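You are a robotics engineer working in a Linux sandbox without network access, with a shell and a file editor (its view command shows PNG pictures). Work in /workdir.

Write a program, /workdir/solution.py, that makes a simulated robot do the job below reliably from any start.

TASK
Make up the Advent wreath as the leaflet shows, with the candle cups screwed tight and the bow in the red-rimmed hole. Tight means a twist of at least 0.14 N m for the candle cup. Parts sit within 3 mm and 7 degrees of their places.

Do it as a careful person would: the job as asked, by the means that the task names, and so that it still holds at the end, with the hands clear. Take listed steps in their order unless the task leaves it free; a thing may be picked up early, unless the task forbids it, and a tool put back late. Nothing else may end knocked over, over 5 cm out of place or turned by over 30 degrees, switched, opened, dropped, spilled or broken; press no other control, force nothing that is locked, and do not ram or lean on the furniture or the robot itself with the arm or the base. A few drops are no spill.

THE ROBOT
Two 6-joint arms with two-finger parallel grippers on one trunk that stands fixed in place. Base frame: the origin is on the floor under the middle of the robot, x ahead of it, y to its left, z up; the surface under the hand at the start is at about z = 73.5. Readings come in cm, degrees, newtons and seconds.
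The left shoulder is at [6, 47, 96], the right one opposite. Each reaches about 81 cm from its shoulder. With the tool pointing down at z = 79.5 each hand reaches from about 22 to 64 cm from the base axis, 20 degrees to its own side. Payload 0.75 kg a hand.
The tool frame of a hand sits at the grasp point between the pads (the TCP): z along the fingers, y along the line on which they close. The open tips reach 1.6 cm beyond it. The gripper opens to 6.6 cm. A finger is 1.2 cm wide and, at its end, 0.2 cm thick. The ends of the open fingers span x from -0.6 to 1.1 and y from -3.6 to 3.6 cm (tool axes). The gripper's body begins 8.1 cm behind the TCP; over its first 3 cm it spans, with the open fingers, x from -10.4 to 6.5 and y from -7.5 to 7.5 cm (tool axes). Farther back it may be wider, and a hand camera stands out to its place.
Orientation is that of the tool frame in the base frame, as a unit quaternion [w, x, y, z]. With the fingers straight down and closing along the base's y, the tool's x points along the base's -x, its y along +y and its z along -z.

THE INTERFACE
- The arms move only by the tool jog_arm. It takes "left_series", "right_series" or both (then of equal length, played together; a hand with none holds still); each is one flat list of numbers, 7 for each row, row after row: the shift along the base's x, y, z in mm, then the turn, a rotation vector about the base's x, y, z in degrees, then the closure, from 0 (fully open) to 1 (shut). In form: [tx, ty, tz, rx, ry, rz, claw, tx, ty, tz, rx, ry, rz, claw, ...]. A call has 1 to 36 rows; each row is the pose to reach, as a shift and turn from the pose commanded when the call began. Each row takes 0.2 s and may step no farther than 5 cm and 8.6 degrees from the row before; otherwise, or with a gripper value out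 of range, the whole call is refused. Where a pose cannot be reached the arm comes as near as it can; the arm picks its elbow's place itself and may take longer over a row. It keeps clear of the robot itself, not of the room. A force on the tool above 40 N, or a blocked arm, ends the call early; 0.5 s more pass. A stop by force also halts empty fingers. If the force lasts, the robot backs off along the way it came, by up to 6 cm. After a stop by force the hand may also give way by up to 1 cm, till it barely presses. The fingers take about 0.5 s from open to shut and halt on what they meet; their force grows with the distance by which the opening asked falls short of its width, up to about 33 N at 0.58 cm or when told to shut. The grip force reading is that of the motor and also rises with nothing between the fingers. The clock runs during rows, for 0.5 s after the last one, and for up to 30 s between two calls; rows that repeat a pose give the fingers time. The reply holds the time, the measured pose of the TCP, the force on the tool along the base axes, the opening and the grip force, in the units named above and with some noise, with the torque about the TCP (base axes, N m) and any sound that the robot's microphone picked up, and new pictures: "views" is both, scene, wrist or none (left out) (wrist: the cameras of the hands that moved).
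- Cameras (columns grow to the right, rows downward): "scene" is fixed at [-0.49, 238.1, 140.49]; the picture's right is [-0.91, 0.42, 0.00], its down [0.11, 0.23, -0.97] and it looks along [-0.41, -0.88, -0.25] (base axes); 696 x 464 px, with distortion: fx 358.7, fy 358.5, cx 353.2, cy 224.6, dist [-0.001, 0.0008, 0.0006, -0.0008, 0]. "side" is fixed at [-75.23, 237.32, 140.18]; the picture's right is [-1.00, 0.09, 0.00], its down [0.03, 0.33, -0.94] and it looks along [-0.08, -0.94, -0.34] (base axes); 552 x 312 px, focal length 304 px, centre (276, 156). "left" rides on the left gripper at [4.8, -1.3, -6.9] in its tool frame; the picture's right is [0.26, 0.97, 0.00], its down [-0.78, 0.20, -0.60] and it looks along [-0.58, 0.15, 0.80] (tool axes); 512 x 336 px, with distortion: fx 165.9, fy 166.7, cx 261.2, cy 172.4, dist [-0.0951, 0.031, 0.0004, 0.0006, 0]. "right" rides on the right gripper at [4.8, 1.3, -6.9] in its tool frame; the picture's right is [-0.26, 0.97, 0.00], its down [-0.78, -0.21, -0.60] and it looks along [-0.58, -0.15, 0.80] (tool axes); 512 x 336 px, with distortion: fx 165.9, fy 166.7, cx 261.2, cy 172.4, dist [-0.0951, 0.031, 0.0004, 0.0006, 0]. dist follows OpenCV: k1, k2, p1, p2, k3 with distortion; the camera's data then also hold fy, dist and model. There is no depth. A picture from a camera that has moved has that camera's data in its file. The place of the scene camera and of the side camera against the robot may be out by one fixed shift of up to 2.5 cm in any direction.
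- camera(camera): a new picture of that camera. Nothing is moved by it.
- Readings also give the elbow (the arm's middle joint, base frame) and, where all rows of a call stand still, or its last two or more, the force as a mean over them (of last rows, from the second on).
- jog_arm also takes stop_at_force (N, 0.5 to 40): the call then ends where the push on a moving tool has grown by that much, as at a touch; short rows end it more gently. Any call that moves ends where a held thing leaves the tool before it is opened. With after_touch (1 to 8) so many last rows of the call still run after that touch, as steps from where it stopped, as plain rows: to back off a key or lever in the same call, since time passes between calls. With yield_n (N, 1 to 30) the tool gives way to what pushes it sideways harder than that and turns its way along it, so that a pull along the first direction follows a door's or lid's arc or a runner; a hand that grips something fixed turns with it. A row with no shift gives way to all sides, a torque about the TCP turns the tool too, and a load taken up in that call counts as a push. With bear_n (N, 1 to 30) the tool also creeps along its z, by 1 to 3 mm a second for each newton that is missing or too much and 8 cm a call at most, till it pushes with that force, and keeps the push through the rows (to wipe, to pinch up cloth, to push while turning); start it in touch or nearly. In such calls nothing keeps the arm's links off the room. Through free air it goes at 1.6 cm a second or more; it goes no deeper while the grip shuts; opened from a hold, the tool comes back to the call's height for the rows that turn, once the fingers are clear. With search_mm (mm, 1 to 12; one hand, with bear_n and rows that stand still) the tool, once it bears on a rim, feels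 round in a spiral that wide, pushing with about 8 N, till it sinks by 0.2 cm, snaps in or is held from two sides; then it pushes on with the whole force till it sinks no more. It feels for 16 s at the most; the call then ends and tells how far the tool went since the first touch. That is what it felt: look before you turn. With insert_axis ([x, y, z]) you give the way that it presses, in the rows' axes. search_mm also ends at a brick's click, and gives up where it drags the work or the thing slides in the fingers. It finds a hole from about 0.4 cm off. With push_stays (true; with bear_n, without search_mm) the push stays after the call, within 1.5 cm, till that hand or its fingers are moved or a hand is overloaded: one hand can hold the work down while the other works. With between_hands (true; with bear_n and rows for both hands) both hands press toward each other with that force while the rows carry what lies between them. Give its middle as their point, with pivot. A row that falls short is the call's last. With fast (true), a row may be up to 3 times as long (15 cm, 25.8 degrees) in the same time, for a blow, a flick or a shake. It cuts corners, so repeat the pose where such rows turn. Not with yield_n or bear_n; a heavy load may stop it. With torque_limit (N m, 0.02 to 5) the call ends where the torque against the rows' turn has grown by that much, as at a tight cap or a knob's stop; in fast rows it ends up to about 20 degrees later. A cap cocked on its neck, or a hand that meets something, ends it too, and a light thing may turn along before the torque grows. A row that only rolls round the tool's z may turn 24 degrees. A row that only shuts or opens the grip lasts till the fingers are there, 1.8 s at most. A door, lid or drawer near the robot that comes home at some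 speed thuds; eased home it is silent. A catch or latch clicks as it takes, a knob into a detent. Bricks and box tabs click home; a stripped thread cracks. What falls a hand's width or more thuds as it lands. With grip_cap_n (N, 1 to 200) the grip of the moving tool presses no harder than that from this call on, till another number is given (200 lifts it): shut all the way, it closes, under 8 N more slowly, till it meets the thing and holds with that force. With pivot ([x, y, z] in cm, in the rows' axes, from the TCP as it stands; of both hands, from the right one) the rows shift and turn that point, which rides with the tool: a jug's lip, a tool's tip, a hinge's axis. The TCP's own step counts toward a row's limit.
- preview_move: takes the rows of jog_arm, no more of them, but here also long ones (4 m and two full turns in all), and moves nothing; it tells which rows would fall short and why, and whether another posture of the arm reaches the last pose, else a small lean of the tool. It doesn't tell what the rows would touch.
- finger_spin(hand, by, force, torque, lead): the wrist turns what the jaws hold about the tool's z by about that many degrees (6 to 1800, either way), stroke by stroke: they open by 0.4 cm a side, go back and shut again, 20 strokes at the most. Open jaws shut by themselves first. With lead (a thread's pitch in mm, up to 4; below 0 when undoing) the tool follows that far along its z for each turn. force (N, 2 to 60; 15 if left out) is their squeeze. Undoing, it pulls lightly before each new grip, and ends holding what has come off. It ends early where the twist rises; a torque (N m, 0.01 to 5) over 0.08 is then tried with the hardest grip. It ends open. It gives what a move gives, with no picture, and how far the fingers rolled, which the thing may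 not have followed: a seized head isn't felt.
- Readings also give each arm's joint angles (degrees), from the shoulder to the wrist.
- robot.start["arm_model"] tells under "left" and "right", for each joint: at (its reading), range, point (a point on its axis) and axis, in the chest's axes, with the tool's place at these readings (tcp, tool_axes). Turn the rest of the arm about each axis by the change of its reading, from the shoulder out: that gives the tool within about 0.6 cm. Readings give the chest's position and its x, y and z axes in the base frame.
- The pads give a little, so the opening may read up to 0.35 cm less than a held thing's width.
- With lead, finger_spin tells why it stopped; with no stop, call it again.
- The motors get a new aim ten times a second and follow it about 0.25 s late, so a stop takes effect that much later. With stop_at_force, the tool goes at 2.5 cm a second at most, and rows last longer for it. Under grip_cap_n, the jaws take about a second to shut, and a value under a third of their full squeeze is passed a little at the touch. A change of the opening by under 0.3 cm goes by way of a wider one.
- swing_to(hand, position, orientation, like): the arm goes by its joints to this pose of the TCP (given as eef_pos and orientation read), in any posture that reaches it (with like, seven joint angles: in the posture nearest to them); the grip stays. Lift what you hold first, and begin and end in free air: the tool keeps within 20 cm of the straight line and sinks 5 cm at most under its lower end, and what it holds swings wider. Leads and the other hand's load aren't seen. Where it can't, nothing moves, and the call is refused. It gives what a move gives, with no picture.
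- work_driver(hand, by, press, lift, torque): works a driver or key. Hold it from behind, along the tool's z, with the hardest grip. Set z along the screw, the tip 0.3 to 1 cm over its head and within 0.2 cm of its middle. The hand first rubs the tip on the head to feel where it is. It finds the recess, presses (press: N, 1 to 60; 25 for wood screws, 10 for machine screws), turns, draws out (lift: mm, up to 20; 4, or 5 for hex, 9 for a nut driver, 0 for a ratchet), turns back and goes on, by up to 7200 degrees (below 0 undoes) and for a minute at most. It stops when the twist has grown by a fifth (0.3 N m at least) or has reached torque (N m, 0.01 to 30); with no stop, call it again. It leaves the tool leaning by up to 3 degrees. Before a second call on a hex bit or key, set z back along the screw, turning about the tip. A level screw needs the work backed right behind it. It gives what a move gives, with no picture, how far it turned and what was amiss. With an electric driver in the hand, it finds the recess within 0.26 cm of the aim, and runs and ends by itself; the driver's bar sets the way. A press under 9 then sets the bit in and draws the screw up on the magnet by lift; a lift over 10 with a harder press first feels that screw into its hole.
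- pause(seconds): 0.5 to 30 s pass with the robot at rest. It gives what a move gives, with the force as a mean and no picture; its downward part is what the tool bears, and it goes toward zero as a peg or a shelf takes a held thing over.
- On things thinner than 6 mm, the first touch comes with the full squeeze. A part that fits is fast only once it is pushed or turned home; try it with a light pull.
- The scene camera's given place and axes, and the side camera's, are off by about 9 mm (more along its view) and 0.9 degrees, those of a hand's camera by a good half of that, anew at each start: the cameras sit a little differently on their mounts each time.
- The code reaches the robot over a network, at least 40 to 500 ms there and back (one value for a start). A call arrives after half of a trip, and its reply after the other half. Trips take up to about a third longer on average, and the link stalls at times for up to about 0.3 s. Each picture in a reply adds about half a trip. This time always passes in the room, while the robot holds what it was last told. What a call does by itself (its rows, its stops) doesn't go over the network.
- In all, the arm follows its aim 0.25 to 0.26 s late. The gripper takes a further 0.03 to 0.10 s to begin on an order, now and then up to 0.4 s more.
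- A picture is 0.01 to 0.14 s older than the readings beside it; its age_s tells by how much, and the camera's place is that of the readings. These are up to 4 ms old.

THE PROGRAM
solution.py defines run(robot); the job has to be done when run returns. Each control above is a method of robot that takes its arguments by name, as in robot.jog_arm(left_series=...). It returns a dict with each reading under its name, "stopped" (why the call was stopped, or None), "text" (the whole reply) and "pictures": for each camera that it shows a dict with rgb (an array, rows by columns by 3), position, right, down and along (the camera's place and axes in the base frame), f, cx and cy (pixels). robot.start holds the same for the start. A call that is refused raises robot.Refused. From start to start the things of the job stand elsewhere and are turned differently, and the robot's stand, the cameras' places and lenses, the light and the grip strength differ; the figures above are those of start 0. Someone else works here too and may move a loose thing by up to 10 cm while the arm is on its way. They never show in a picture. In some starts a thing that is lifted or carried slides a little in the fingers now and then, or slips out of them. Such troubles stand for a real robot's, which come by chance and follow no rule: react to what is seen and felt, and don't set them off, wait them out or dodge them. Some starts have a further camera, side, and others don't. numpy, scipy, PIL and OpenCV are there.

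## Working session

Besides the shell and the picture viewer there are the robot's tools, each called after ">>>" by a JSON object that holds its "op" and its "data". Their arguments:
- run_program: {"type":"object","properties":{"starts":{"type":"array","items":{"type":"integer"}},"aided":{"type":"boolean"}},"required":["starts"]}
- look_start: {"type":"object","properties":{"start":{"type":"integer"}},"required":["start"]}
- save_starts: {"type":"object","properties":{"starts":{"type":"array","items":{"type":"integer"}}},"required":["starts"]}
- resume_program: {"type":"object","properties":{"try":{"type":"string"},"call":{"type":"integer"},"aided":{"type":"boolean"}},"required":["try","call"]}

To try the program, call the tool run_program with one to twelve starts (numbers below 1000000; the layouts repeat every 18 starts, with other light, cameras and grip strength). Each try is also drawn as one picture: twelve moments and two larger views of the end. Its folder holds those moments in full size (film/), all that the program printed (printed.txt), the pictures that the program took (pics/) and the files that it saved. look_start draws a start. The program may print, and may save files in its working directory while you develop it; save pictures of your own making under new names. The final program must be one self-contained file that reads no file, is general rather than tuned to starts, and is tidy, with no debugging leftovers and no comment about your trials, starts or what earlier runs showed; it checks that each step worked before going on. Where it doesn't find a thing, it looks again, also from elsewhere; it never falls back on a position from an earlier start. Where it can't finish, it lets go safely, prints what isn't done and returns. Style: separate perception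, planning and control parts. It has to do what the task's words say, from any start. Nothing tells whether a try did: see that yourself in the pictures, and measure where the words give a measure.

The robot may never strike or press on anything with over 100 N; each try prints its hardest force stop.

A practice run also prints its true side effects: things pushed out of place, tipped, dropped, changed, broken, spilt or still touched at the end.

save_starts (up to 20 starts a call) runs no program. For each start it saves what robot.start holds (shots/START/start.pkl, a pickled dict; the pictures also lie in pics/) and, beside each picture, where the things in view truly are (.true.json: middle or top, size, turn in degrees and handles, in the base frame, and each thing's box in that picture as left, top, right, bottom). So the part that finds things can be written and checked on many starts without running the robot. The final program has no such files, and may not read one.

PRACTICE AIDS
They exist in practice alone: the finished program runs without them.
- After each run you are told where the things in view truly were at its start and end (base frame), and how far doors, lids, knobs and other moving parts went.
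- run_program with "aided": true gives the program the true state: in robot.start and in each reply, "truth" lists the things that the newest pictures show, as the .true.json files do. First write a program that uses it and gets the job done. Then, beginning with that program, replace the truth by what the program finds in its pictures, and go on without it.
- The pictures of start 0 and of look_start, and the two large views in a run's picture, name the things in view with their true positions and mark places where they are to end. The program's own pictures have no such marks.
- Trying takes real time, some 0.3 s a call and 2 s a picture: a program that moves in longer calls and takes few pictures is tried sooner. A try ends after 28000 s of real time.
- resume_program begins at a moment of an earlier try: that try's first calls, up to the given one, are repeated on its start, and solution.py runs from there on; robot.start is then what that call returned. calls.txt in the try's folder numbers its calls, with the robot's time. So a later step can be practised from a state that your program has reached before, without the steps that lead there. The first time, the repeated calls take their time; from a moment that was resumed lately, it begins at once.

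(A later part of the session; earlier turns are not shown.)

```bash
cd /workdir; cat src/40_perception.py src/45_world.py
```

```text
# ======================================================================
# Perception: the parts, by matching their outlines in several views
# ======================================================================

RANDOM = np.random.default_rng(0)


def ramp(x, none, full):
    return np.clip((x - none) / (full - none), 0, 1)


def chroma(rgb):
    """Redness, and green against magenta, which shadows leave unchanged."""
    r, g, b = np.moveaxis(np.log(rgb + 4), -1, 0)
    return r - g, 2 * g - r - b


def grain(rgb):
    """Texture in every direction at once, which straight edges lack."""
    grey = np.log(rgb.mean(axis=2) + 8)
    dx, dy = cv2.Sobel(grey, cv2.CV_32F, 1, 0) / 8, cv2.Sobel(grey, cv2.CV_32F, 0, 1) / 8
    xx, xy, yy = (cv2.GaussianBlur(product, (0, 0), 1.5) for product in (dx * dx, dx * dy, dy * dy))
    return np.sqrt(np.maximum((xx + yy) / 2 - np.hypot((xx - yy) / 2, xy), 0))


def material_maps(rgb, white):
    """How much each pixel looks like each material, with the board's chroma as the white balance."""
    rgb = rgb.astype(np.float32)
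    smooth = cv2.GaussianBlur(rgb, (0, 0), 0.6)
    redness, tint = (channel - np.float32(level) for channel, level in zip(chroma(smooth), white))
    blueness = -redness - tint
    rough = grain(rgb)
    warm = ramp(redness, -0.17, -0.09)
    red = ramp(redness, 0.35, 0.6) * ramp(tint, -0.3, -0.5) * ramp(blueness - redness, -0.25, -0.45)
    green = ramp(redness, -0.2, -0.32) * ramp(tint, 0.05, 0.2)
    gold = ramp(tint, 0.17, 0.33) * ramp(redness, -0.3, -0.2)
    glare = ramp(smooth[..., 1], 240, 250) * ramp(cv2.GaussianBlur(gold, (0, 0), 4), 0.1, 0.25)
    wax = ramp(tint, -0.3, -0.45) * ramp(blueness - redness, -0.55, -0.35)
    violet = ramp(cv2.GaussianBlur(wax * (blueness - redness), (0, 0), 2) / (cv2.GaussianBlur(wax, (0, 0), 2) + 1e-3),
                  0.15, 0.3)
    dull = warm * ramp(tint, -0.55, -0.4) * (1 - red)
    brown = ramp(tint, -0.04, -0.1)
    scaly = ramp(rough, 0.08, 0.14) * ramp(tint, 0.15, 0.05)
    maps = {"red": red, "gold": np.maximum(gold, glare), "purple": wax * violet, "pink": wax * (1 - violet),
            "cone": dull * ramp(rough, 0.02, 0.045) * np.maximum(brown, scaly),
            "wood": warm * ramp(tint, -0.02, 0.07) * ramp(tint, 0.5, 0.35),
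            "rack": dull * brown * ramp(blueness, 0.3, 0.2) * ramp(redness, -0.08, -0.02),
            "grey": ramp(blueness, 0.1, 0.17) * ramp(redness, -0.03, -0.09) * (1 - green),
            "green": green, "bare": 1 - green}
    return np.array([maps[material] for material in MATERIALS], np.float32)


def sample(image, pixels):
    """An image's values at any array of pixels; zero outside it."""
    flat = np.clip(pixels, -9, 30000).astype(np.float32).reshape(-1, 2)
    padded = np.resize(flat, (len(flat) // 1000 + 1, min(len(flat), 1000), 2))
    values = cv2.remap(image, padded, None, cv2.INTER_LINEAR).reshape(-1, *image.shape[2:])
    return values[:len(flat)].reshape(pixels.shape[:-1] + image.shape[2:])


def board_chroma(views, centre):
    """The colour of the board inside the wreath, as a camera shows it."""
    points = centre + np.vstack([radius * heading(np.arange(0, 360, 30)) for radius in (1.5, 3.5, 5.5)])
    colours = np.vstack([sample(view.rgb, view.project(points)) for view in views]).astype(np.float32)
    return np.median(chroma(colours[(colours[:, 0] > 100) & (colours[:, 0] < 250)]), axis=1)


def covered(view, hulls):
    """The same view with the convex hulls of some sets of points struck from what it can see."""
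    mask = np.ones((view.height, view.width), np.uint8)
    for points in hulls:
        points = points[(points - view.place) @ view.axes[:, 2] > 0.5]
        if len(points) > 2:
            pixels = np.clip(view.project(points), -3000, 3000).astype(np.int32)
            cv2.fillConvexPoly(mask, cv2.convexHull(pixels), 0)
    view = copy.copy(view)
    view.clear = view.clear * cv2.erode(mask, np.ones((3, 3), np.uint8), borderValue=0)
    return view


def finger_hulls(place, axes, gap):
    return [place + finger_corners(gap, sign) @ axes.T for sign in (1, -1)]


def prepared(view, white):
    """The view with its material maps, and a mask of what its own fingers leave clear."""
    view.maps = np.uint8(255 * material_maps(view.rgb, white))
    view.clear = np.ones((view.height, view.width), np.uint8)
    return covered(view, finger_hulls(*view.tool, view.gap))


def outline_in(view, shape, centres, axes):
    """Outline pixels of many poses of a shape, their outward step per cm, their pieces and their lengths."""
    sight = unit(view.place - centres)
    along = np.sum(sight * axes, axis=1)
    facing = unit(sight - along[:, None] * axes + 1e-6)
    frames = np.stack([facing, np.cross(axes, facing), axes], axis=1).astype(np.float32)
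    rows = shape.outlines[(np.arccos(np.clip(along, -0.9999, 0.9999)) / np.pi * Shape.SLANTS).astype(int)]
    points = centres[:, None].astype(np.float32) + rows[..., :3] @ frames
    pixels = view.project(points)
    outward = 10 * (view.project(points + 0.1 * rows[..., 3:6] @ frames) - pixels)
    return pixels, outward, rows[..., 6].astype(int), rows[..., 7], rows[..., 2] + shape.middle


def evidence(view, shape, centres, axes, reach, stem=1.5):
    """For each outline point: how well the picture supports it (about -1 to 1), and its weight.
    The end that goes into a hole counts stem times as much."""
    pixels, outward, pieces, lengths, heights = outline_in(view, shape, centres, axes)
    thin = np.array([profile[:, 1].max() < 0.6 for profile in shape.profiles])[pieces]
    pixel = unit(outward)
    step = np.where(thin[..., None], min(reach, 0.15), reach) * outward + 0.5 * pixel
    sheet = view.maps.reshape(-1, view.width)
    layer = np.stack([np.zeros_like(pieces), view.height * np.array(shape.materials)[pieces]], axis=-1)
    inner, outer = (sample(sheet, pixels + layer + sign * step) / np.float32(255) for sign in (-1, 1))
    across = sample(view.rgb, pixels + 0.9 * pixel).astype(np.float32), sample(view.rgb, pixels - 0.9 * pixel)
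    contrast = norm(across[0] - across[1]) / (norm(across[0] + across[1]) + 40)
    edge = contrast / (contrast + 0.06)
    support = 0.6 * (inner - outer) + 0.5 * (inner - 0.8) + 1.2 * (edge - 0.45)
    seen = sample(view.clear, pixels - step) * sample(view.clear, pixels + step)
    return support, lengths * seen * np.where(heights < shape.shank, stem, 1)


def match(shape, views, centres, axes, reach, stem=1.5):
    """Total support of many poses of a shape, in cm of outline."""
    axes = np.broadcast_to(axes, centres.shape)
    return sum(np.sum(np.multiply(*evidence(view, shape, centres, axes, reach, stem)), axis=1) for view in views)


def quality(part, views, stem=1.5):
    """Mean support along the outline that the views show; less if they show little of it."""
    found = [evidence(view, part.shape, part.centre[None], part.axis[None], 0.2, stem) for view in views]
    whole = part.shape.outlines[..., 7].sum(axis=1).mean()
    return sum(np.sum(support * weights) for support, weights in found) / (
        sum(np.sum(weights) for _, weights in found) + 0.2 * whole)


def breed(score, guesses, shake, rounds=14, brood=160):
    """Improve guesses by mixing the best; score(guesses, reach) looks ever closer. Returns the best and its score."""
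    for left in np.linspace(1, 0, rounds):
        scores = score(guesses, 0.06 + 0.24 * left)
        best = guesses[np.argsort(-scores)[:int(10 + 22 * left)]]
        a, b, c = best[RANDOM.integers(len(best), size=(3, brood))]
        noise = RANDOM.normal(size=a.shape) * (0.012 + 0.13 * left ** 2) * shake
        guesses = np.vstack([best, a + RANDOM.uniform(0, 0.8, (brood, 1)) * (b - c) + noise])
    return best[norm(best - best[0]) < 0.3].mean(axis=0), scores.max()


def fit(kind, views, centres, axes, prior, upright=False, stem=1.5):
    """The pose of a part that the views and a prior support most, starting from guesses. Returns it and its score."""
    shape = SHAPES[kind]
    lever = max(shape.middle - 1, 2.0)

    def score(poses, reach):
        places, pointers = poses[:, :3], unit(poses[:, 3:])
        slack = (norm(poses[:, 3:]) - lever) ** 2
        return match(shape, views, places, pointers, reach, stem) + prior(places, pointers) - slack

    guesses = np.hstack([centres, lever * np.broadcast_to(UP if upright else axes, centres.shape)])
    best, total = breed(score, guesses, np.repeat([1, 0 if upright else 1.5], 3))
    part = Part(kind, best[:3], best[3:])
    part.quality = quality(part, views, min(stem, 1.5))
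    return part, total


def scatter(spread, count=500):
    return RANDOM.normal(size=(count, 3)) * spread


def among(view, kind, near, rivals):
    """A view of a part near a point, less the rivals that hide it or that it can't be told from."""
    material = SHAPES[kind].materials[-1]
    return covered(view, [hull for rival in rivals for hull in rival.hull(0.1) if norm(rival.centre - near) < 20 and (
        rival.shape.materials[-1] == material or norm(rival.centre - view.place) < norm(near - view.place))])


def fit_resting(kind, views, near, world, rivals):
    """A part near a given point and among some rivals, which lies anyhow or stands upright, maybe in a hole."""
    shape = SHAPES[kind]
    views = [among(view, kind, near, rivals) for view in views]
    rivals = [rival for rival in rivals if norm(rival.centre - near) < 10]
    steep = (0.95, 0.99) if kind in PICKS else (0.7, 0.87)
    highest = world.RIM + 1.2 if world.on_wreath(near) else 0

    def prior(centres, axes):
        lowest, upright = centres[:, 2] - shape.depth(axes) - world.board, axes[:, 2] > 0.999
        floating = np.where(upright, 5 * len(views) * np.clip(lowest - highest - 0.6, 0, 0.8),
                            1.5 * np.clip(lowest - highest - 0.7, 0, 2))
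        toppling = 2 * len(views) * ramp(axes[:, 2], *steep) * ~upright
        crowding = sum(np.maximum(0.8 * shape.width - rival.distance(centres), 0) for rival in rivals)
        return (-12 * np.maximum(-1.3 - lowest, 0) - floating - toppling - 3 * (axes[:, 2] < -0.7) - 8 * crowding
                - 3 * np.maximum(norm(centres - near) - 0.6 * shape.middle, 0))

    starts = np.repeat([near, np.r_[near[:2], world.board + shape.middle]], 250, axis=0)
    best, most = fit(kind, views, starts + scatter(0.7), UP, prior, upright=True, stem=0)
    most += 0.3 * shape.middle * len(views)
    centre, spread = near, 0.7
    for _ in range(3):
        part, support = fit(kind, views, centre + scatter(spread, 700), unit(scatter(1, 700)), prior)
        if support > most:
            best, most = part, support
        centre, spread = best.centre, 0.08 if kind in ("gold", "red") else 0.3
    return best


def fit_seated(seat, views, rivals):
    """An upright part at about its seat."""
    views = [among(view, seat.kind, seat.centre, rivals) for view in views]
    return fit(seat.kind, views, seat.centre + scatter(0.4), UP,
               lambda centres, axes: -2 * norm(centres - seat.centre) ** 2, upright=True, stem=0)[0]


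def fit_held(expected, views, tool, spread):
    """A part in the fingers, within about a spread (cm) of where it is expected."""
    place, axes = tool

    def prior(centres, pointers):
        grasp = centres + np.sum((place - centres) * pointers, axis=1)[:, None] * pointers
        return -(((grasp - place) @ axes[:, 1] / 0.5) ** 2 + (norm(centres - expected.centre) / (2 * spread)) ** 2
                 + (norm(pointers - expected.axis) * 1.5 / spread) ** 2)

    guesses = expected.centre + scatter(spread / 2, 800), unit(expected.axis + scatter(spread / 3, 800))
    return fit(expected.kind, views, *guesses, prior, stem=3.0)[0]


def offset_of(part, view, within):
    """The shift across the line of sight that lays a known part on its picture, and how well it then fits."""
    across, stem = np.array(basis(unit(part.centre - view.place))), 1.5 * (part.tilt > 1)

    def score(shifts, reach):
        support = match(part.shape, [view], part.centre + shifts @ across, part.axis, reach, stem)
        return support - (norm(shifts) / within) ** 2

    steps = np.arange(-within, within + 0.01, 0.1)
    shift = breed(score, np.array(list(itertools.product(steps, steps))), 0.5, rounds=8, brood=80)[0] @ across
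    return shift, quality(part.moved(shift, np.eye(3)), [view], stem)


def consensus(views, points, materials):
    """How much the views agree that points are of each material, and how many views' worth see them."""
    total, weight = 0, 0
    for view in views:
        pixels, offset = view.project(points), view.place - points
        share = sample(view.clear, pixels) * ramp(norm(offset), 50, 28) * ramp(offset[..., 2] / norm(offset), 0.3, 0.7)
        total = total + share * [sample(view.maps[MATERIALS.index(name)], pixels) / 255 for name in materials]
        weight = weight + share
    return total / (weight + 0.1), weight


def best_views(views, point, count=4):
    """The nearest views that show all round a point, from different sides."""
    ring = point + np.vstack([2.2 * heading(np.arange(0, 360, 45)), [UP, -UP]])
    costs = np.array([norm(view.place - point) + 60 * (1 - sample(view.clear, view.project(ring)).mean())
                      for view in views])
    sights = unit([view.place - point for view in views])
    chosen = []
    while len(chosen) < count and costs.min() < (50 if len(chosen) < 2 else 42):
        chosen.append(costs.argmin())
        costs += 10 * ramp(angle_between(sights, sights[chosen[-1]]), 25, 5)
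        costs[chosen[-1]] = np.inf
    return [views[index] for index in chosen]


LOOKS = {"red": ("red", "bow"), "gold": ("gold", "cup"), "cone": ("cone",), "purple": ("purple",), "pink": ("pink",)}


def without(views, parts, margin=0.25):
    return [covered(view, [hull for part in parts for hull in part.hull(margin)]) for view in views]


def sightings_of(views, world, kinds, area):
    """Kinds and points at which the views agree on a part's material, within an area (low and high corner)."""
    looks = {material: [kind for kind in alike if kind in kinds] for material, alike in LOOKS.items()}
    levels = world.board + np.array([0.7, 1.9, 3.3, 4.7, 7.0, 10.0])
    grid = np.stack(np.meshgrid(*(np.arange(low, high, 0.5) for low, high in np.transpose(area)), levels,
                                indexing="ij"), axis=-1)
    votes, weight = consensus(views, grid, list(looks))
    open_air = (world.fixed_distance(grid.reshape(-1, 3)).reshape(weight.shape) > 0.3) * ramp(weight, 0.5, 1.2)
    for (material, alike), vote in zip(looks.items(), votes):
        vote = ndimage.gaussian_filter(vote * open_air, (1.3, 1.3, 0))
        vote[..., -2] = 1.2 * vote[..., -3:].mean(axis=-1) * (material in CANDLES)
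        vote[..., -1] = 0
        peaks = (vote == ndimage.maximum_filter(vote, (5, 5, 11))) & (vote > 0.25)
        points = grid[peaks][np.argsort(-vote[peaks])][:5 + 2 * sum(kinds[kind] for kind in alike)]
        yield from itertools.product(alike, points)


def detect(views, world, wanted, area):
    """Loose parts within an area that the world doesn't know yet; wanted counts how many of each kind there may be."""

    def fitted(kind, point, rivals):
        near = best_views(views, point, 6 if kind in CANDLES else 5)
        return fit_resting(kind, near, point, world, rivals) if len(near) > 1 else Part(kind, point, UP, 0)

    parts = []
    for least in (0.5, 0.4, 0.33):
        known = world.parts() + parts
        lacking = wanted - collections.Counter(part.kind for part in parts)
        if not lacking:
            break
        found = [fitted(kind, point, known) for kind, point in sightings_of(without(views, known), world, lacking, area)
                 if all(part.distance(point) > 0.3 for part in known)]
        for part in sorted(found, key=lambda part: -part.quality):
            apart = all(max(rival.distance(part.centre), part.distance(rival.centre)) > 0.5 for rival in known + parts)
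            if part.quality > least and apart and sum(rival.kind == part.kind for rival in parts) < wanted[part.kind]:
                parts.append(part)
    for index, part in enumerate(parts):
        parts[index] = fitted(part.kind, part.centre, world.parts() + parts[:index] + parts[index + 1:])
    return [part for part in parts if part.quality > 0.3]


def showing(view, points, places=None, axes=None):
    """How well a view shows some points or, with tool poses, how well like views from there would."""
    if places is None:
        places, axes = view.tool[0][None], view.tool[1][None]
    turns = axes @ view.tool[1].T
    moved = view.tool[0] + (points - places[:, None]) @ turns
    sights = (view.place - moved) @ np.swapaxes(turns, 1, 2)
    clear = sample(cv2.erode(view.clear, np.ones((19, 19), np.uint8), borderValue=0), view.project(moved))
    return clear * ramp(norm(sights), 42, 28) * ramp(unit(sights)[..., 2], 0.5, 0.7), unit(sights)


def novelty(sights, earlier):
    """How much views along some sights add to earlier ones, given as what they showed and their sights."""
    fresh = 1.0
    for shown, theirs in earlier:
        fresh = fresh * (1 - 0.8 * shown * ramp(np.sum(sights * theirs, axis=-1), 0.87, 0.985))
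    return fresh


def hints(views, world, points):
    """How much some points' surroundings look as if a part lay there that the world doesn't know."""
    level = world.level(1.6)[::2, ::2]
    (*colours, cone), _ = consensus(without(views, world.parts(), 0.5), level, ["red", "gold", "purple", "pink", "cone"])
    vote = np.maximum(sum(colours), 0.8 * cone) * (world.fixed_distance(level.reshape(-1, 3)) > -3).reshape(cone.shape)
    vote = ndimage.maximum_filter(ndimage.gaussian_filter(np.float32(vote), 1.5), 9)
    return ramp(sample(vote, (points[:, 1::-1] - world.area[0, ::-1]) / (2 * world.CELL)), 0.2, 0.4)


def fit_wreath(views, world, slide, twist):
    """The shift and turn of the wreath, within given bounds, that lay its marks and parts on the views."""
    groups = collections.defaultdict(list)
    for index in range(len(SITES)):
        groups[world.topmost(index).kind].append(world.topmost(index).centre - world.centre)

    def score(guesses, reach):
        total = -np.sum((guesses / [slide, slide, RING * twist * RAD]) ** 2, axis=1)
        for kind, offsets in groups.items():
            centres = world.centre + apply(about_z(guesses[:, 2, None] / RING / RAD), offsets) + guesses[:, None] * [1, 1, 0]
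            support = match(SHAPES[kind], views, centres.reshape(-1, 3), UP, reach, 0) / SHAPES[kind].width
            total += support.reshape(len(guesses), -1).sum(axis=1)
        return total

    guesses = RANDOM.uniform(-1, 1, (700, 3)) * [slide, slide, RING * twist * RAD]
    x, y, arc = breed(score, guesses, 1.0, rounds=8, brood=60)[0]
    return np.array([x, y, 0]), arc / RING / RAD


def ring_centre(views, world):
    """Where the green ring lies, however far it was moved."""
    (green,), weight = consensus(views, world.level(2.0), ["green"])
    radius = np.hypot(*np.mgrid[-70:71, -70:71]) * world.CELL
    band = np.float32(np.abs(radius - RING) < 2.7) - 0.7 * np.float32(np.abs(np.abs(radius - RING) - 4.2) < 1)
    fit = cv2.filter2D(np.float32(green), -1, band, borderType=cv2.BORDER_CONSTANT)
    return np.r_[world.cells[np.unravel_index(fit.argmax(), fit.shape)], world.centre[2]]


# ======================================================================
# Perception: what stands where
# ======================================================================

class World:
    """The wreath, the parts and the fixed things round them, as distances for the planner."""

    CELL = 0.25
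    BOARD, RACK, RIM = 0.9, 2.5, 3.0
    CUP_SEAT = 0.05
    LEAFLET_DEPTH, LEAFLET_HEIGHT = 22.0, 27.0
    TRUNK_FRONT, TRUNK_TOP = 16.5, 89.0
    TABLE_DEPTH, TABLE_WIDTH = 46.0, 68.0

    def __init__(self, calibration):
        self.centre, self.yaw = calibration.values[:3].copy(), calibration.values[3]
        self.board = self.centre[2] - self.RIM
        self.area = np.array([[self.TRUNK_FRONT + 2, self.centre[1] - 66], [self.centre[0] + 38, self.centre[1] + 62]])
        self.cells = np.stack(np.meshgrid(*(np.arange(low, high, self.CELL) for low, high in self.area.T),
                                          indexing="ij"), axis=-1)
        self.to_board = np.zeros(self.cells.shape[:2], np.float32)
        self.to_rack = self.to_board + 50
        self.leaflet = self.centre[0] + RING + 4, self.centre[1] - 22, self.centre[1] + 22
        self.corner = self.centre[:2] + [self.TABLE_DEPTH, -self.TABLE_WIDTH]
        self.headroom = 14.0
        self.loose, self.seated = [], {}

    def site(self, index):
        return self.centre + RING * heading(BEARINGS[index] + self.yaw)

    def mark(self, index):
        return standing("hole" if SITES[index][1] == "hole" else "disc", self.site(index))

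    def seat(self, index, kind):
        """Where a part belongs."""
        height = -2.2 if kind in PICKS else self.CUP_SEAT + (1.1 if kind in CANDLES else 0)
        return standing(kind, self.site(index) + height * UP)

    def topmost(self, index):
        return self.seat(index, self.seated[index][-1]) if self.seated.get(index) else self.mark(index)

    def parts(self, but=None):
        seated = [self.seat(index, kind) for index, kinds in self.seated.items() for kind in kinds]
        return [part for part in self.loose if part is not but] + seated

    def on_wreath(self, point):
        return abs(norm((point - self.centre)[:2]) - RING) < 3.5

    def sits(self, part, index):
        """Whether a part is in its place; a cup may have yet to be screwed down."""
        offset = part.centre - self.seat(index, part.kind).centre
        return norm(offset[:2]) < 0.5 and offset[2] < (1.2 if part.kind == "cup" else 0.4) and part.tilt < 10

    def level(self, height):
        return np.concatenate([self.cells, np.full(self.cells.shape[:2] + (1,), self.board + height)], axis=-1)

    def map_leaflet(self, views):
        """The leaflet is the pale thing that stands on the board behind the wreath."""
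        (grey,), _ = consensus(views, self.level(0), ["grey"])
        x, y = self.cells[:, 0, 0], self.cells[0, :, 1]
        rows = np.flatnonzero((grey[:, np.abs(y - self.centre[1]) < 10].mean(axis=1) > 0.4) & (x > self.centre[0] + RING))
        if len(rows):
            pale = (grey[rows[0]:rows[0] + 8].mean(axis=0) > 0.3) & (np.abs(y - self.centre[1]) < 30)
            labels, _ = ndimage.label(ndimage.binary_closing(pale, iterations=12))
            span = y[labels == np.bincount(labels[labels > 0], minlength=1).argmax()]
            self.leaflet = x[rows[0]] - 1.0, span.min() - 0.5, span.max() + 0.5

    def map_ground(self, views):
        """Where the board ends and where the racks stand."""
        views = without(views, self.loose, 0.15)
        (grey,), weight = consensus(views, self.level(0), ["grey"])
        weight = np.minimum(weight, 1)
        table = ndimage.gaussian_filter(grey * weight, 4) > 0.55 * ndimage.gaussian_filter(weight, 4) + 1e-3
        self.to_board = np.float32(self.CELL * ndimage.distance_transform_edt(table))
        (rack,), weight = consensus(views, self.level(self.RACK - 0.2), ["rack"])
        rack = ndimage.binary_opening(ndimage.binary_closing((rack > 0.55) & (weight > 0.5), iterations=3), iterations=2)
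        self.to_rack = np.float32(self.CELL * ndimage.distance_transform_edt(~rack))
        self.headroom = 0.0

    def slab_distance(self, points, to_edge, top):
        aside = sample(to_edge, (points[:, 1::-1] - self.area[0, ::-1]) / self.CELL)
        inside = np.all((points[:, :2] > self.area[0]) & (points[:, :2] < self.area[1] - self.CELL), axis=1)
        above = points[:, 2] - top
        return np.where(inside, np.where(aside > 0, np.hypot(aside, np.maximum(above, 0)), above), 50)

    def fixed_distance(self, points):
        """To the leaflet, the wreath, the robot's trunk, the walls and the spool in their corner."""
        x, y, z = points.T
        front, right, left = self.leaflet
        half, height = self.LEAFLET_DEPTH / 2, self.LEAFLET_HEIGHT
        slope = (np.abs(x - front - half) * height + (z - self.board - height) * half) / np.hypot(half, height)
        aside = np.maximum(right - y, y - left)
        leaflet = np.hypot(np.maximum(slope, 0), np.maximum(aside, 0)) + np.minimum(np.maximum(slope, aside), 0)
        out = np.maximum(np.abs(np.hypot(x - self.centre[0], y - self.centre[1]) - RING) - 1.2, 0)
        wreath = np.hypot(out, np.maximum(z - self.centre[2] + 1.7, 0)) - 1.7
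        trunk = np.maximum(x - self.TRUNK_FRONT, z - self.TRUNK_TOP)
        back, side = self.corner[0] - x, y - self.corner[1]
        spool = np.maximum(np.hypot(back - 9, side - 9) - 7.5, z - self.board - 8)
        return np.min([leaflet, wreath, trunk, back, side, spool], axis=0)

    def distance(self, points, without=(), give=0.0):
        """To the nearest thing, leaving out some loose parts and letting the others yield by a give."""
        nearest = np.minimum(self.fixed_distance(points), points[:, 2] - self.board - self.headroom + self.BOARD)
        low = np.flatnonzero(points[:, 2] < self.board + 23)
        points, least = points[low], nearest[low]
        if len(low):
            least = np.minimum(least, self.slab_distance(points, self.to_board, self.board))
            least = np.minimum(least, self.slab_distance(points, self.to_rack, self.board + self.RACK))
        for part in self.parts():
            if part not in without:
                reach = part.shape.middle + 5
                near = np.flatnonzero((np.abs(points[:, 0] - part.centre[0]) < reach)
                                      & (np.abs(points[:, 1] - part.centre[1]) < reach))
                yields = give if part in self.loose and part.kind not in CANDLES else 0
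                least[near] = np.minimum(least[near], part.distance(points[near]) + yields)
        nearest[low] = least
        return nearest
```

```bash
cd /workdir; cat src/50_planning.py
```

```text
# ======================================================================
# Planning: grips, viewpoints and routes
# ======================================================================

OPEN = 6.6
# For each kind: heights to grip at, leans of the hand that show the camera its foot (the best first), the grip's
# force, the tilt at which it rests on the board, and how far it goes into its place.
Handling = collections.namedtuple("Handling", "heights leans squeeze rest depth")
PICK_LEANS = (45, 52, 38, 60, 67)
CANDLE_LEANS = (45, 35, 25, 55, 65)
HANDLING = {
    "cup": Handling((2.15, 2.35, 2.55), (0, 10, -10, 18, -18, 26, -26), 20, 0, 0.75),
    "bow": Handling((3.1,), PICK_LEANS, 40, 52, 2.2),
    "cone": Handling((3.55,), PICK_LEANS, 40, 88, 2.2),
    "gold": Handling((4.22,), PICK_LEANS, 20, 72, 2.2),
    "red": Handling((4.22,), PICK_LEANS, 20, 72, 2.2),
    "purple": Handling((5.5, 7, 8.5, 10), CANDLE_LEANS, 20, 0, 2.2),
    "pink": Handling((5.5, 7, 8.5, 10), CANDLE_LEANS, 20, 0, 2.2),
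}
CAMERA = np.array([4.8, 0.0, -6.9])
CUP_PAD = np.array([0.0, 0.0, 1.0])
STAND_OFF = 4.5
Move = collections.namedtuple("Move", "cost side part grip pose goal")


def width_of(kind):
    shape = SHAPES[kind]
    return 2 * float(shape.radius(HANDLING[kind].heights[0] - shape.middle))


def opening(kind):
    return min(round(width_of(kind) + 1.1, 1), OPEN)


def way_out(axes):
    """The direction in which open fingers leave what lies between them."""
    return unit(UP - axes[..., 1] * axes[..., 2, 1, None] - axes[..., 2])


@functools.cache
def grips_for(kind, seating):
    """Ways to hold a part, as its pose in the tool frame, and a cost for each."""
    shape, handling = SHAPES[kind], HANDLING[kind]
    points, radii = hand_spheres(round(width_of(kind) + 0.7, 1))
    grips, costs = [], []
    leans = handling.leans if seating else range(-120, 121, 15)
    pads = [CUP_PAD] if kind == "cup" else [(0.15, 0, back) for back in (0, 0.45, 0.9)]
    for lean, height, pad in itertools.product(leans, handling.heights, pads):
        axis = np.array([-np.sin(lean * RAD), 0, -np.cos(lean * RAD)])
        grip = Part(kind, pad + (shape.middle - height) * axis, axis)
        sight = grip.foot - 2 * axis - CAMERA
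        if np.all(grip.distance(points) > radii - 0.1) and (not seating or sight[0] < 0.08 * sight[2]):
            grips.append(grip)
            costs.append(1.5 * (pad[2] - pads[0][2]) ** 2 + (height - handling.heights[0]) / (1 if kind == "cup" else 6)
                         + seating * abs(lean - leans[0]) / (10 if kind == "cup" else 40))
    return grips, np.array(costs)


class Planner:
    """Chooses hand poses that the arms reach in a good posture and clear of everything."""

    SPINS = np.arange(0, 360, 15)

    def __init__(self, arms, world):
        self.arms, self.world = arms, world
        self.leeway = 0.15
        self.alone = False
        self.shunned = []

    def body(self, side, q, gap, held=None):
        """Spheres round an arm, its hand and what that holds, for many postures."""
        places, axes, joints, _ = self.arms.kinematics[side].chain(q)
        centres, radii = hand_spheres(round(gap, 1))
        if held is not None:
            centres, radii = (np.concatenate(pair) for pair in zip((centres, radii), held.spheres()))
        shares = np.linspace(0.2, 1, 5)[:, None]
        links = [joints[:, None, i] + shares * (joints[:, None, i + 1] - joints[:, None, i]) for i in (1, 2)]
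        points = np.concatenate([places[:, None] + centres @ np.swapaxes(axes, 1, 2), *links], axis=1)
        return points, np.r_[radii, [5.0] * 5, [4.0] * 5]

    def arm_distance(self, side, points):
        """From an arm as it stands."""
        (theirs,), radii = self.body(side, self.arms.joints(side)[None], self.arms.gap(side), self.arms.held[side])
        distance = np.full(len(points), 50.0)
        near = np.all((points > theirs.min(axis=0) - 12) & (points < theirs.max(axis=0) + 12), axis=1)
        if near.any():
            distance[near] = (cdist(points[near], theirs) - radii).min(axis=1)
        return distance

    def clearance(self, side, q, gap, held=None, without=(), give=0.0):
        points, radii = self.body(side, q, gap, held)
        flat = points.reshape(-1, 3)
        distance = self.world.distance(flat, without, give)
        if not self.alone:
            distance = np.minimum(distance, self.arm_distance(other(side), flat) - 1.0)
        return (distance.reshape(len(q), -1) - radii).min(axis=1)

    def posture(self, side, q):
        """A cost that keeps the arm from its limits and from a straight elbow or wrist."""
        cost = (1.5 * ramp(q[..., 2], 50, 24) + ramp(q[..., 2], 135, 160) + 1.5 * ramp(q[..., 4], 40, 18)
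                + np.abs(q[..., 3]) / 120 + ramp(np.abs(q[..., 5]), 140, 175))
        allowed = self.arms.kinematics[side].allows(q, 9) & (q[..., 2] > 24) & (q[..., 2] < 160) & (q[..., 4] > 18)
        return np.where(allowed, cost, np.inf)

    def joints(self, side, places, axes):
        return self.arms.kinematics[side].solutions(places, axes)[0]

    def work_cost(self, side, places, axes, gap, without):
        """Cost of many poses for taking or leaving a part, with the ways in and out."""
        back = way_out(axes)
        stations = [self.joints(side, places + shift, axes) for shift in (0, 1.5 * back, STAND_OFF * back, 2.5 * UP, 5 * UP)]
        postures = np.array([self.posture(side, q) for q in stations])
        cost = np.where((axes[:, 2, 2] < -0.2) & np.isfinite(postures).all(axis=0), postures[0], np.inf)
        for place, turned in self.shunned:
            cost += 3 * ramp(norm(places - place), 7, 4) * ramp(np.sum(axes * turned, axis=(1, 2)), 2.3, 2.9)
        room = np.full(len(cost), 0.8)
        for q in stations:
            live = np.flatnonzero(np.isfinite(cost) & (room > -self.leeway))
            if len(live):
                room[live] = np.minimum(room[live], self.clearance(side, q[live], gap, None, without, 0.25))
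        return np.where(room > -self.leeway, cost + 4 * (0.8 - room) ** 2, np.inf)

    def best_poses(self, side, part, grips, without=(), watch=None, like=None):
        """For each grip, the cost, place and axes of the best hand pose round a part; the camera may have to see a
        point, and the axes to stay like given ones."""
        own = frame(np.array([grip.axis for grip in grips]), [0.0, 1.0, 0.0])
        spins = self.SPINS if like is None else self.SPINS / 2 - 90
        start = frame(part.axis, None if like is None else like[:, 1])
        axes = ((start @ about_z(spins)) @ np.swapaxes(own, 1, 2)[:, None]).reshape(-1, 3, 3)
        places = part.centre - apply(axes, np.repeat([grip.centre for grip in grips], len(spins), axis=0))
        cost = self.work_cost(side, places, axes, opening(part.kind), without)
        if like is not None:
            cost += np.tile(np.abs(spins) / 20 + 0.5 * (spins != 0), len(grips))
        elif watch is not None and part.kind == "cup":
            free = np.isfinite(cost).reshape(len(grips), -1)
            sweep = sum(np.cumprod([np.roll(free, way * step, axis=1) for step in (1, 2, 3)], axis=0).sum(axis=0)
                        for way in (1, -1))
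            cost += 5 * ramp(sweep.ravel(), 6, 2)
        live = np.flatnonzero(np.isfinite(cost))
        if watch is not None and len(live):
            cameras = places[live] + axes[live] @ CAMERA + (HANDLING[part.kind].depth + 0.5) * UP
            elbows = self.joints(side, places[live], axes[live])[:, 2]
            cost[live] += 6 * ramp(self.sight_room(cameras, watch), 0.6, 0.0) + 6 * ramp(elbows, 44, 30)
        best = np.argmin(cost.reshape(len(grips), -1), axis=1) + len(spins) * np.arange(len(grips))
        return cost[best], places[best], axes[best]

    def sight_room(self, cameras, target, arm=None, without=()):
        """How far the lines from cameras to a target stay from everything."""
        steps = np.linspace(2.2, norm(cameras - target), 12).T
        points = (target + steps[..., None] * unit(cameras - target)[:, None]).reshape(-1, 3)
        room = self.world.distance(points, without)
        if arm is not None:
            room = np.minimum(room, self.arm_distance(arm, points))
        return room.reshape(len(cameras), -1).min(axis=1)

    def seating(self, side, site, grips, like=None):
        """Best poses in which a hand leaves a part at its site."""
        kind = grips[0].kind
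        seat = self.world.seat(site, kind)
        mouth = seat.foot + HANDLING[kind].depth * UP
        return self.best_poses(side, seat.moved(0.6 * (kind in PICKS) * UP, np.eye(3)), grips, (), mouth, like)

    def sweep(self, side, cup, pivot, axes):
        """Between which turns about a cup's axis a hand best works, with its pads on a pivot."""
        spins = np.arange(-180, 181, 5)
        turned = about_z(spins) @ axes
        q = self.joints(side, pivot - turned @ CUP_PAD, turned)
        cost = self.posture(side, q)
        cost[:-1][np.abs(np.diff(q, axis=0)).max(axis=1) > 25] = np.inf
        live = np.flatnonzero(np.isfinite(cost))
        cost[live[self.clearance(side, q[live], opening("cup"), None, (cup,)) < 0]] = np.inf
        cost[spins == 0] = min(cost[spins == 0], 2)
        runs, _ = ndimage.label(np.isfinite(cost))
        usable = np.flatnonzero(runs == runs[spins == 0])
        count = min(len(usable), 27)
        first = np.argmin(np.convolve(cost[usable] + np.abs(spins[usable]) / 200, np.ones(count), "valid"))
        return spins[usable[first]], spins[usable[first + count - 1]]

    def carry(self, side, part, grips, costs, goal=None):
        """The best move that takes a part with one of some grips, each with its further cost."""
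        usable = np.flatnonzero(np.isfinite(costs))
        if not len(usable):
            return Move(np.inf, side, part, None, None, goal)
        cost, places, axes = self.best_poses(side, part, [grips[index] for index in usable], (part,))
        best = np.argmin(cost + costs[usable])
        return Move(cost[best] + costs[usable[best]], side, part, grips[usable[best]], (places[best], axes[best]), goal)

    def rests(self, part):
        """Poses on the board, in or beside the wreath, in which a part may be put down for a new grip."""
        tilt = HANDLING[part.kind].rest
        spots = [(0, 0), (-3, 0), (0, 3.5), (0, -3.5), (3, 0), (-13, 15), (-13, -15), (-3, 21), (-3, -21)]
        for spot, azimuth in itertools.product(spots, range(0, 360, 45) if tilt else [0]):
            axis = heading(azimuth) * np.sin(tilt * RAD) + UP * np.cos(tilt * RAD)
            rest = Part(part.kind, [*(self.world.centre[:2] + spot), self.world.board + part.shape.depth(axis)], axis)
            points, radii = rest.spheres()
            points[:, 2] = self.world.board + 2.4
            if np.all(self.world.distance(points, (part,)) > np.minimum(radii + 1.0, 2.3)):
                yield rest

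    def next_move(self, site, parts):
        """The best move of one of some parts to a site or, if none gets there, to where it can be gripped anew."""
        grips, costs = grips_for(parts[0].kind, True)
        at_site = {side: costs + self.seating(side, site, grips)[0] for side in SIDES}

        def direct(part):
            return min((self.carry(side, part, grips, at_site[side]) for side in SIDES), key=lambda move: move.cost)

        best = min(map(direct, parts), key=lambda move: move.cost)
        if best.cost < (3.5 if parts[0].kind == "cup" else 8):
            return best
        any_grips, any_costs = grips_for(parts[0].kind, False)
        takes = [(side, part, *self.best_poses(side, part, any_grips, (part,))) for side in SIDES for part in parts]
        takes = sorted(takes, key=lambda take: np.min(take[2] + any_costs))[:3]
        onward = [(direct(rest).cost + norm(rest.centre - self.world.centre) / 15, rest) for rest in self.rests(parts[0])]
        for further, rest in sorted(onward, key=lambda pair: pair[0]):
            for side, part, cost, places, axes in takes:
                usable = np.flatnonzero(further + 2.5 + cost + any_costs < best.cost)
                if len(usable):
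                    total = further + 2.5 + (cost + any_costs)[usable] + self.best_poses(
                        side, rest, [any_grips[index] for index in usable], (part,))[0]
                    index = usable[np.argmin(total)]
                    if total.min() < best.cost:
                        best = Move(total.min(), side, part, any_grips[index], (places[index], axes[index]), rest)
        return best if np.isfinite(best.cost) else None

    def regrip(self, cup):
        """The best move that grips a cup where it stands on its stud."""
        grips, costs = grips_for("cup", True)
        moves = []
        for side in SIDES:
            cost, places, axes = self.best_poses(side, cup, grips, (cup,), cup.centre + 3 * UP)
            best = np.argmin(cost + costs)
            moves.append(Move((cost + costs)[best], side, cup, grips[best], (places[best], axes[best]), None))
        best = min(moves, key=lambda move: move.cost)
        return best if np.isfinite(best.cost) else None

    def somewhere(self, side):
        """The handiest rest for what a hand holds, even one in which it won't stay."""
        held = self.arms.held[side].moved(*self.arms.pose(side))
        rests = list(self.rests(held))
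        rests += [Part(held.kind, np.r_[rest.centre[:2], self.world.board + held.shape.depth(held.axis)], held.axis)
                  for rest in rests[::8]]
        costs = [self.best_poses(side, rest.moved(0.8 * UP, np.eye(3)), [self.arms.held[side]])[0][0]
                 + norm(rest.centre - self.world.centre) / 15 + abs(rest.tilt - HANDLING[held.kind].rest) / 10
                 for rest in rests]
        return rests[np.argmin(costs)] if rests else None

    def outlooks(self, side, targets, sights, distances):
        """Postures, at random, whose camera sees targets from given directions clear of the fingers, with costs."""
        count = len(sights)
        rays = unit(np.c_[-np.tan(RANDOM.uniform(6, 18, count) * RAD), RANDOM.uniform(-0.3, 0.3, count), np.ones(count)])
        axes = frame(-sights, scatter(1, count)) @ np.swapaxes(frame(rays), 1, 2)
        cameras = targets + sights * distances[:, None]
        q = self.joints(side, cameras - axes @ self.arms.calibration.mount(side)[0], axes)
        cost = self.posture(side, q) + np.abs(q - self.arms.joints(side)).max(axis=1) / 150
        live = np.flatnonzero(np.isfinite(cost))
        if len(live):
            room = self.clearance(side, q[live], self.arms.coming_gap(side))
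            cost[live] = np.where(room > 0.8, cost[live] + ramp(room, 2, 0.8), np.inf)
        return q, cameras, axes, np.nan_to_num(cost, nan=np.inf, posinf=np.inf)

    def vantage(self, side, target, distance, dislike, without=()):
        """The route to where a hand sees a target; dislike gives a cost to each direction from the target."""
        sights = unit(scatter(1, 20000))
        sights = sights[sights[:, 2] > 0.25]
        sights = sights[RANDOM.choice(np.argsort(dislike(sights))[:len(sights) // 2], 7000)]
        distances = distance * RANDOM.uniform(1, 1.7, len(sights))
        q, cameras, _, cost = self.outlooks(side, target, sights, distances)
        cost = 0.5 * cost + dislike(sights) + 4 * (distances / distance - 1)
        live = np.argsort(cost)[:600]
        cost = cost[live] + 8 * ramp(self.sight_room(cameras[live], target, other(side), without), 0.7, 0.0)
        for _ in range(6):
            best = q[live[np.argmin(cost)]]
            route = self.try_route(side, best) if np.isfinite(cost.min()) else None
            if route is not None:
                return route
            cost[norm(q[live] - best) < 40] = np.inf
        return None

    def survey_pose(self, side, like, points, need, earlier):
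        """The posture whose view, like a given one, adds most to earlier ones of what needs seeing; and how much."""
        count = 3000
        targets = points[RANDOM.choice(len(points), count, p=need / need.sum())] + scatter([6, 6, 0], count)
        sights = unit(UP + scatter([0.45, 0.45, 0], count))
        q, cameras, axes, cost = self.outlooks(side, targets, sights, RANDOM.uniform(20, 30, count))
        live = np.argsort(cost)[:900]
        shown, sights = showing(like, points, cameras[live] - axes[live] @ CAMERA, axes[live])
        gain = np.nan_to_num(np.minimum(shown * novelty(sights, earlier), need).sum(axis=1) / (1 + 0.1 * cost[live]))
        return q[live[gain.argmax()]], gain.max()

    def escape(self, side):
        """A short shift that takes a hand away from whatever it is near; what it holds goes straight up."""
        (place, axes), held = self.arms.pose(side), self.arms.held[side]
        ways = [way_out(axes), UP, -axes[:, 2], unit(self.arms.kinematics[side].shoulder - place + 30 * UP)]

        def room(way):
            q = self.joints(side, place + np.outer([1.5, 3, STAND_OFF], way), axes)
            return -np.inf if np.isnan(q).any() else np.minimum(self.clearance(side, q, self.arms.gap(side), held), 0.5).sum()

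        return STAND_OFF * (UP if held is not None and np.isfinite(room(UP)) else max(ways, key=room))

    def route(self, side, goal):
        """Postures between which an arm moves straight in its joints to reach a goal untouched; None if there are none."""
        routes = (self.try_route(side, goal, room) for room in (1.5, 1.5, 1.0, 0.7, 0.5))
        return next((route for route in routes if route is not None), None)

    def try_route(self, side, goal, room=1.5):
        """A route over some postures drawn at random, which leaves so much room except near its ends."""
        arm, gap, held = self.arms.kinematics[side], self.arms.coming_gap(side), self.arms.held[side]
        ends = np.array([self.arms.joints(side), goal])
        places, axes = arm.forward(ends)
        shifts = [length * way for way in (UP, -axes[..., 2], unit(arm.shoulder - places + 30 * UP)) for length in (4, 8, 14)]
        lifted = np.vstack([self.joints(side, places + shift, axes) for shift in shifts])
        shares = RANDOM.uniform(0, 1, (60, 1))
        between = ends[0] + shares * (ends[1] - ends[0]) + RANDOM.normal(size=(60, 6)) * [12, 12, 15, 10, 15, 10] - [0, 12, 0, 0, 0, 0]
        nodes = np.vstack([lifted, between])
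        nodes = np.vstack([ends, nodes[np.isfinite(self.posture(side, nodes))]])
        rooms = self.clearance(side, nodes, gap, held)

        def free(a, b):
            path = np.linspace(nodes[a], nodes[b], 3 + int(np.abs(nodes[a] - nodes[b]) @ [1, 1, 0.8, 0.3, 0.4, 0.2] / 1.2))
            from_ends = norm(arm.forward(path)[0][:, None] - places)
            return np.all(self.clearance(side, path, gap, held) > np.minimum(
                room, (rooms[:2] - 0.25 + 0.25 * from_ends).min(axis=1)))

        lengths = 15 + norm((nodes[:, None] - nodes) * [1, 1, 1, 0.4, 0.5, 0.3])
        cramped = 2 + np.flatnonzero(rooms[2:] < room - 0.5)
        lengths[cramped] = lengths[:, cramped] = 0
        checked = set()
        for _ in range(400):
            distance, towards = dijkstra(lengths, indices=1, return_predecessors=True)
            if not np.isfinite(distance[0]):
                break
            way = [0]
            while way[-1] != 1:
                way.append(towards[way[-1]])
            for a, b in zip(way, way[1:]):
                if (a, b) not in checked and not free(a, b):
                    lengths[a, b] = lengths[b, a] = 0
                    break
                checked.add((a, b))
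            else:
                return nodes[way[1:]]
        return None
```

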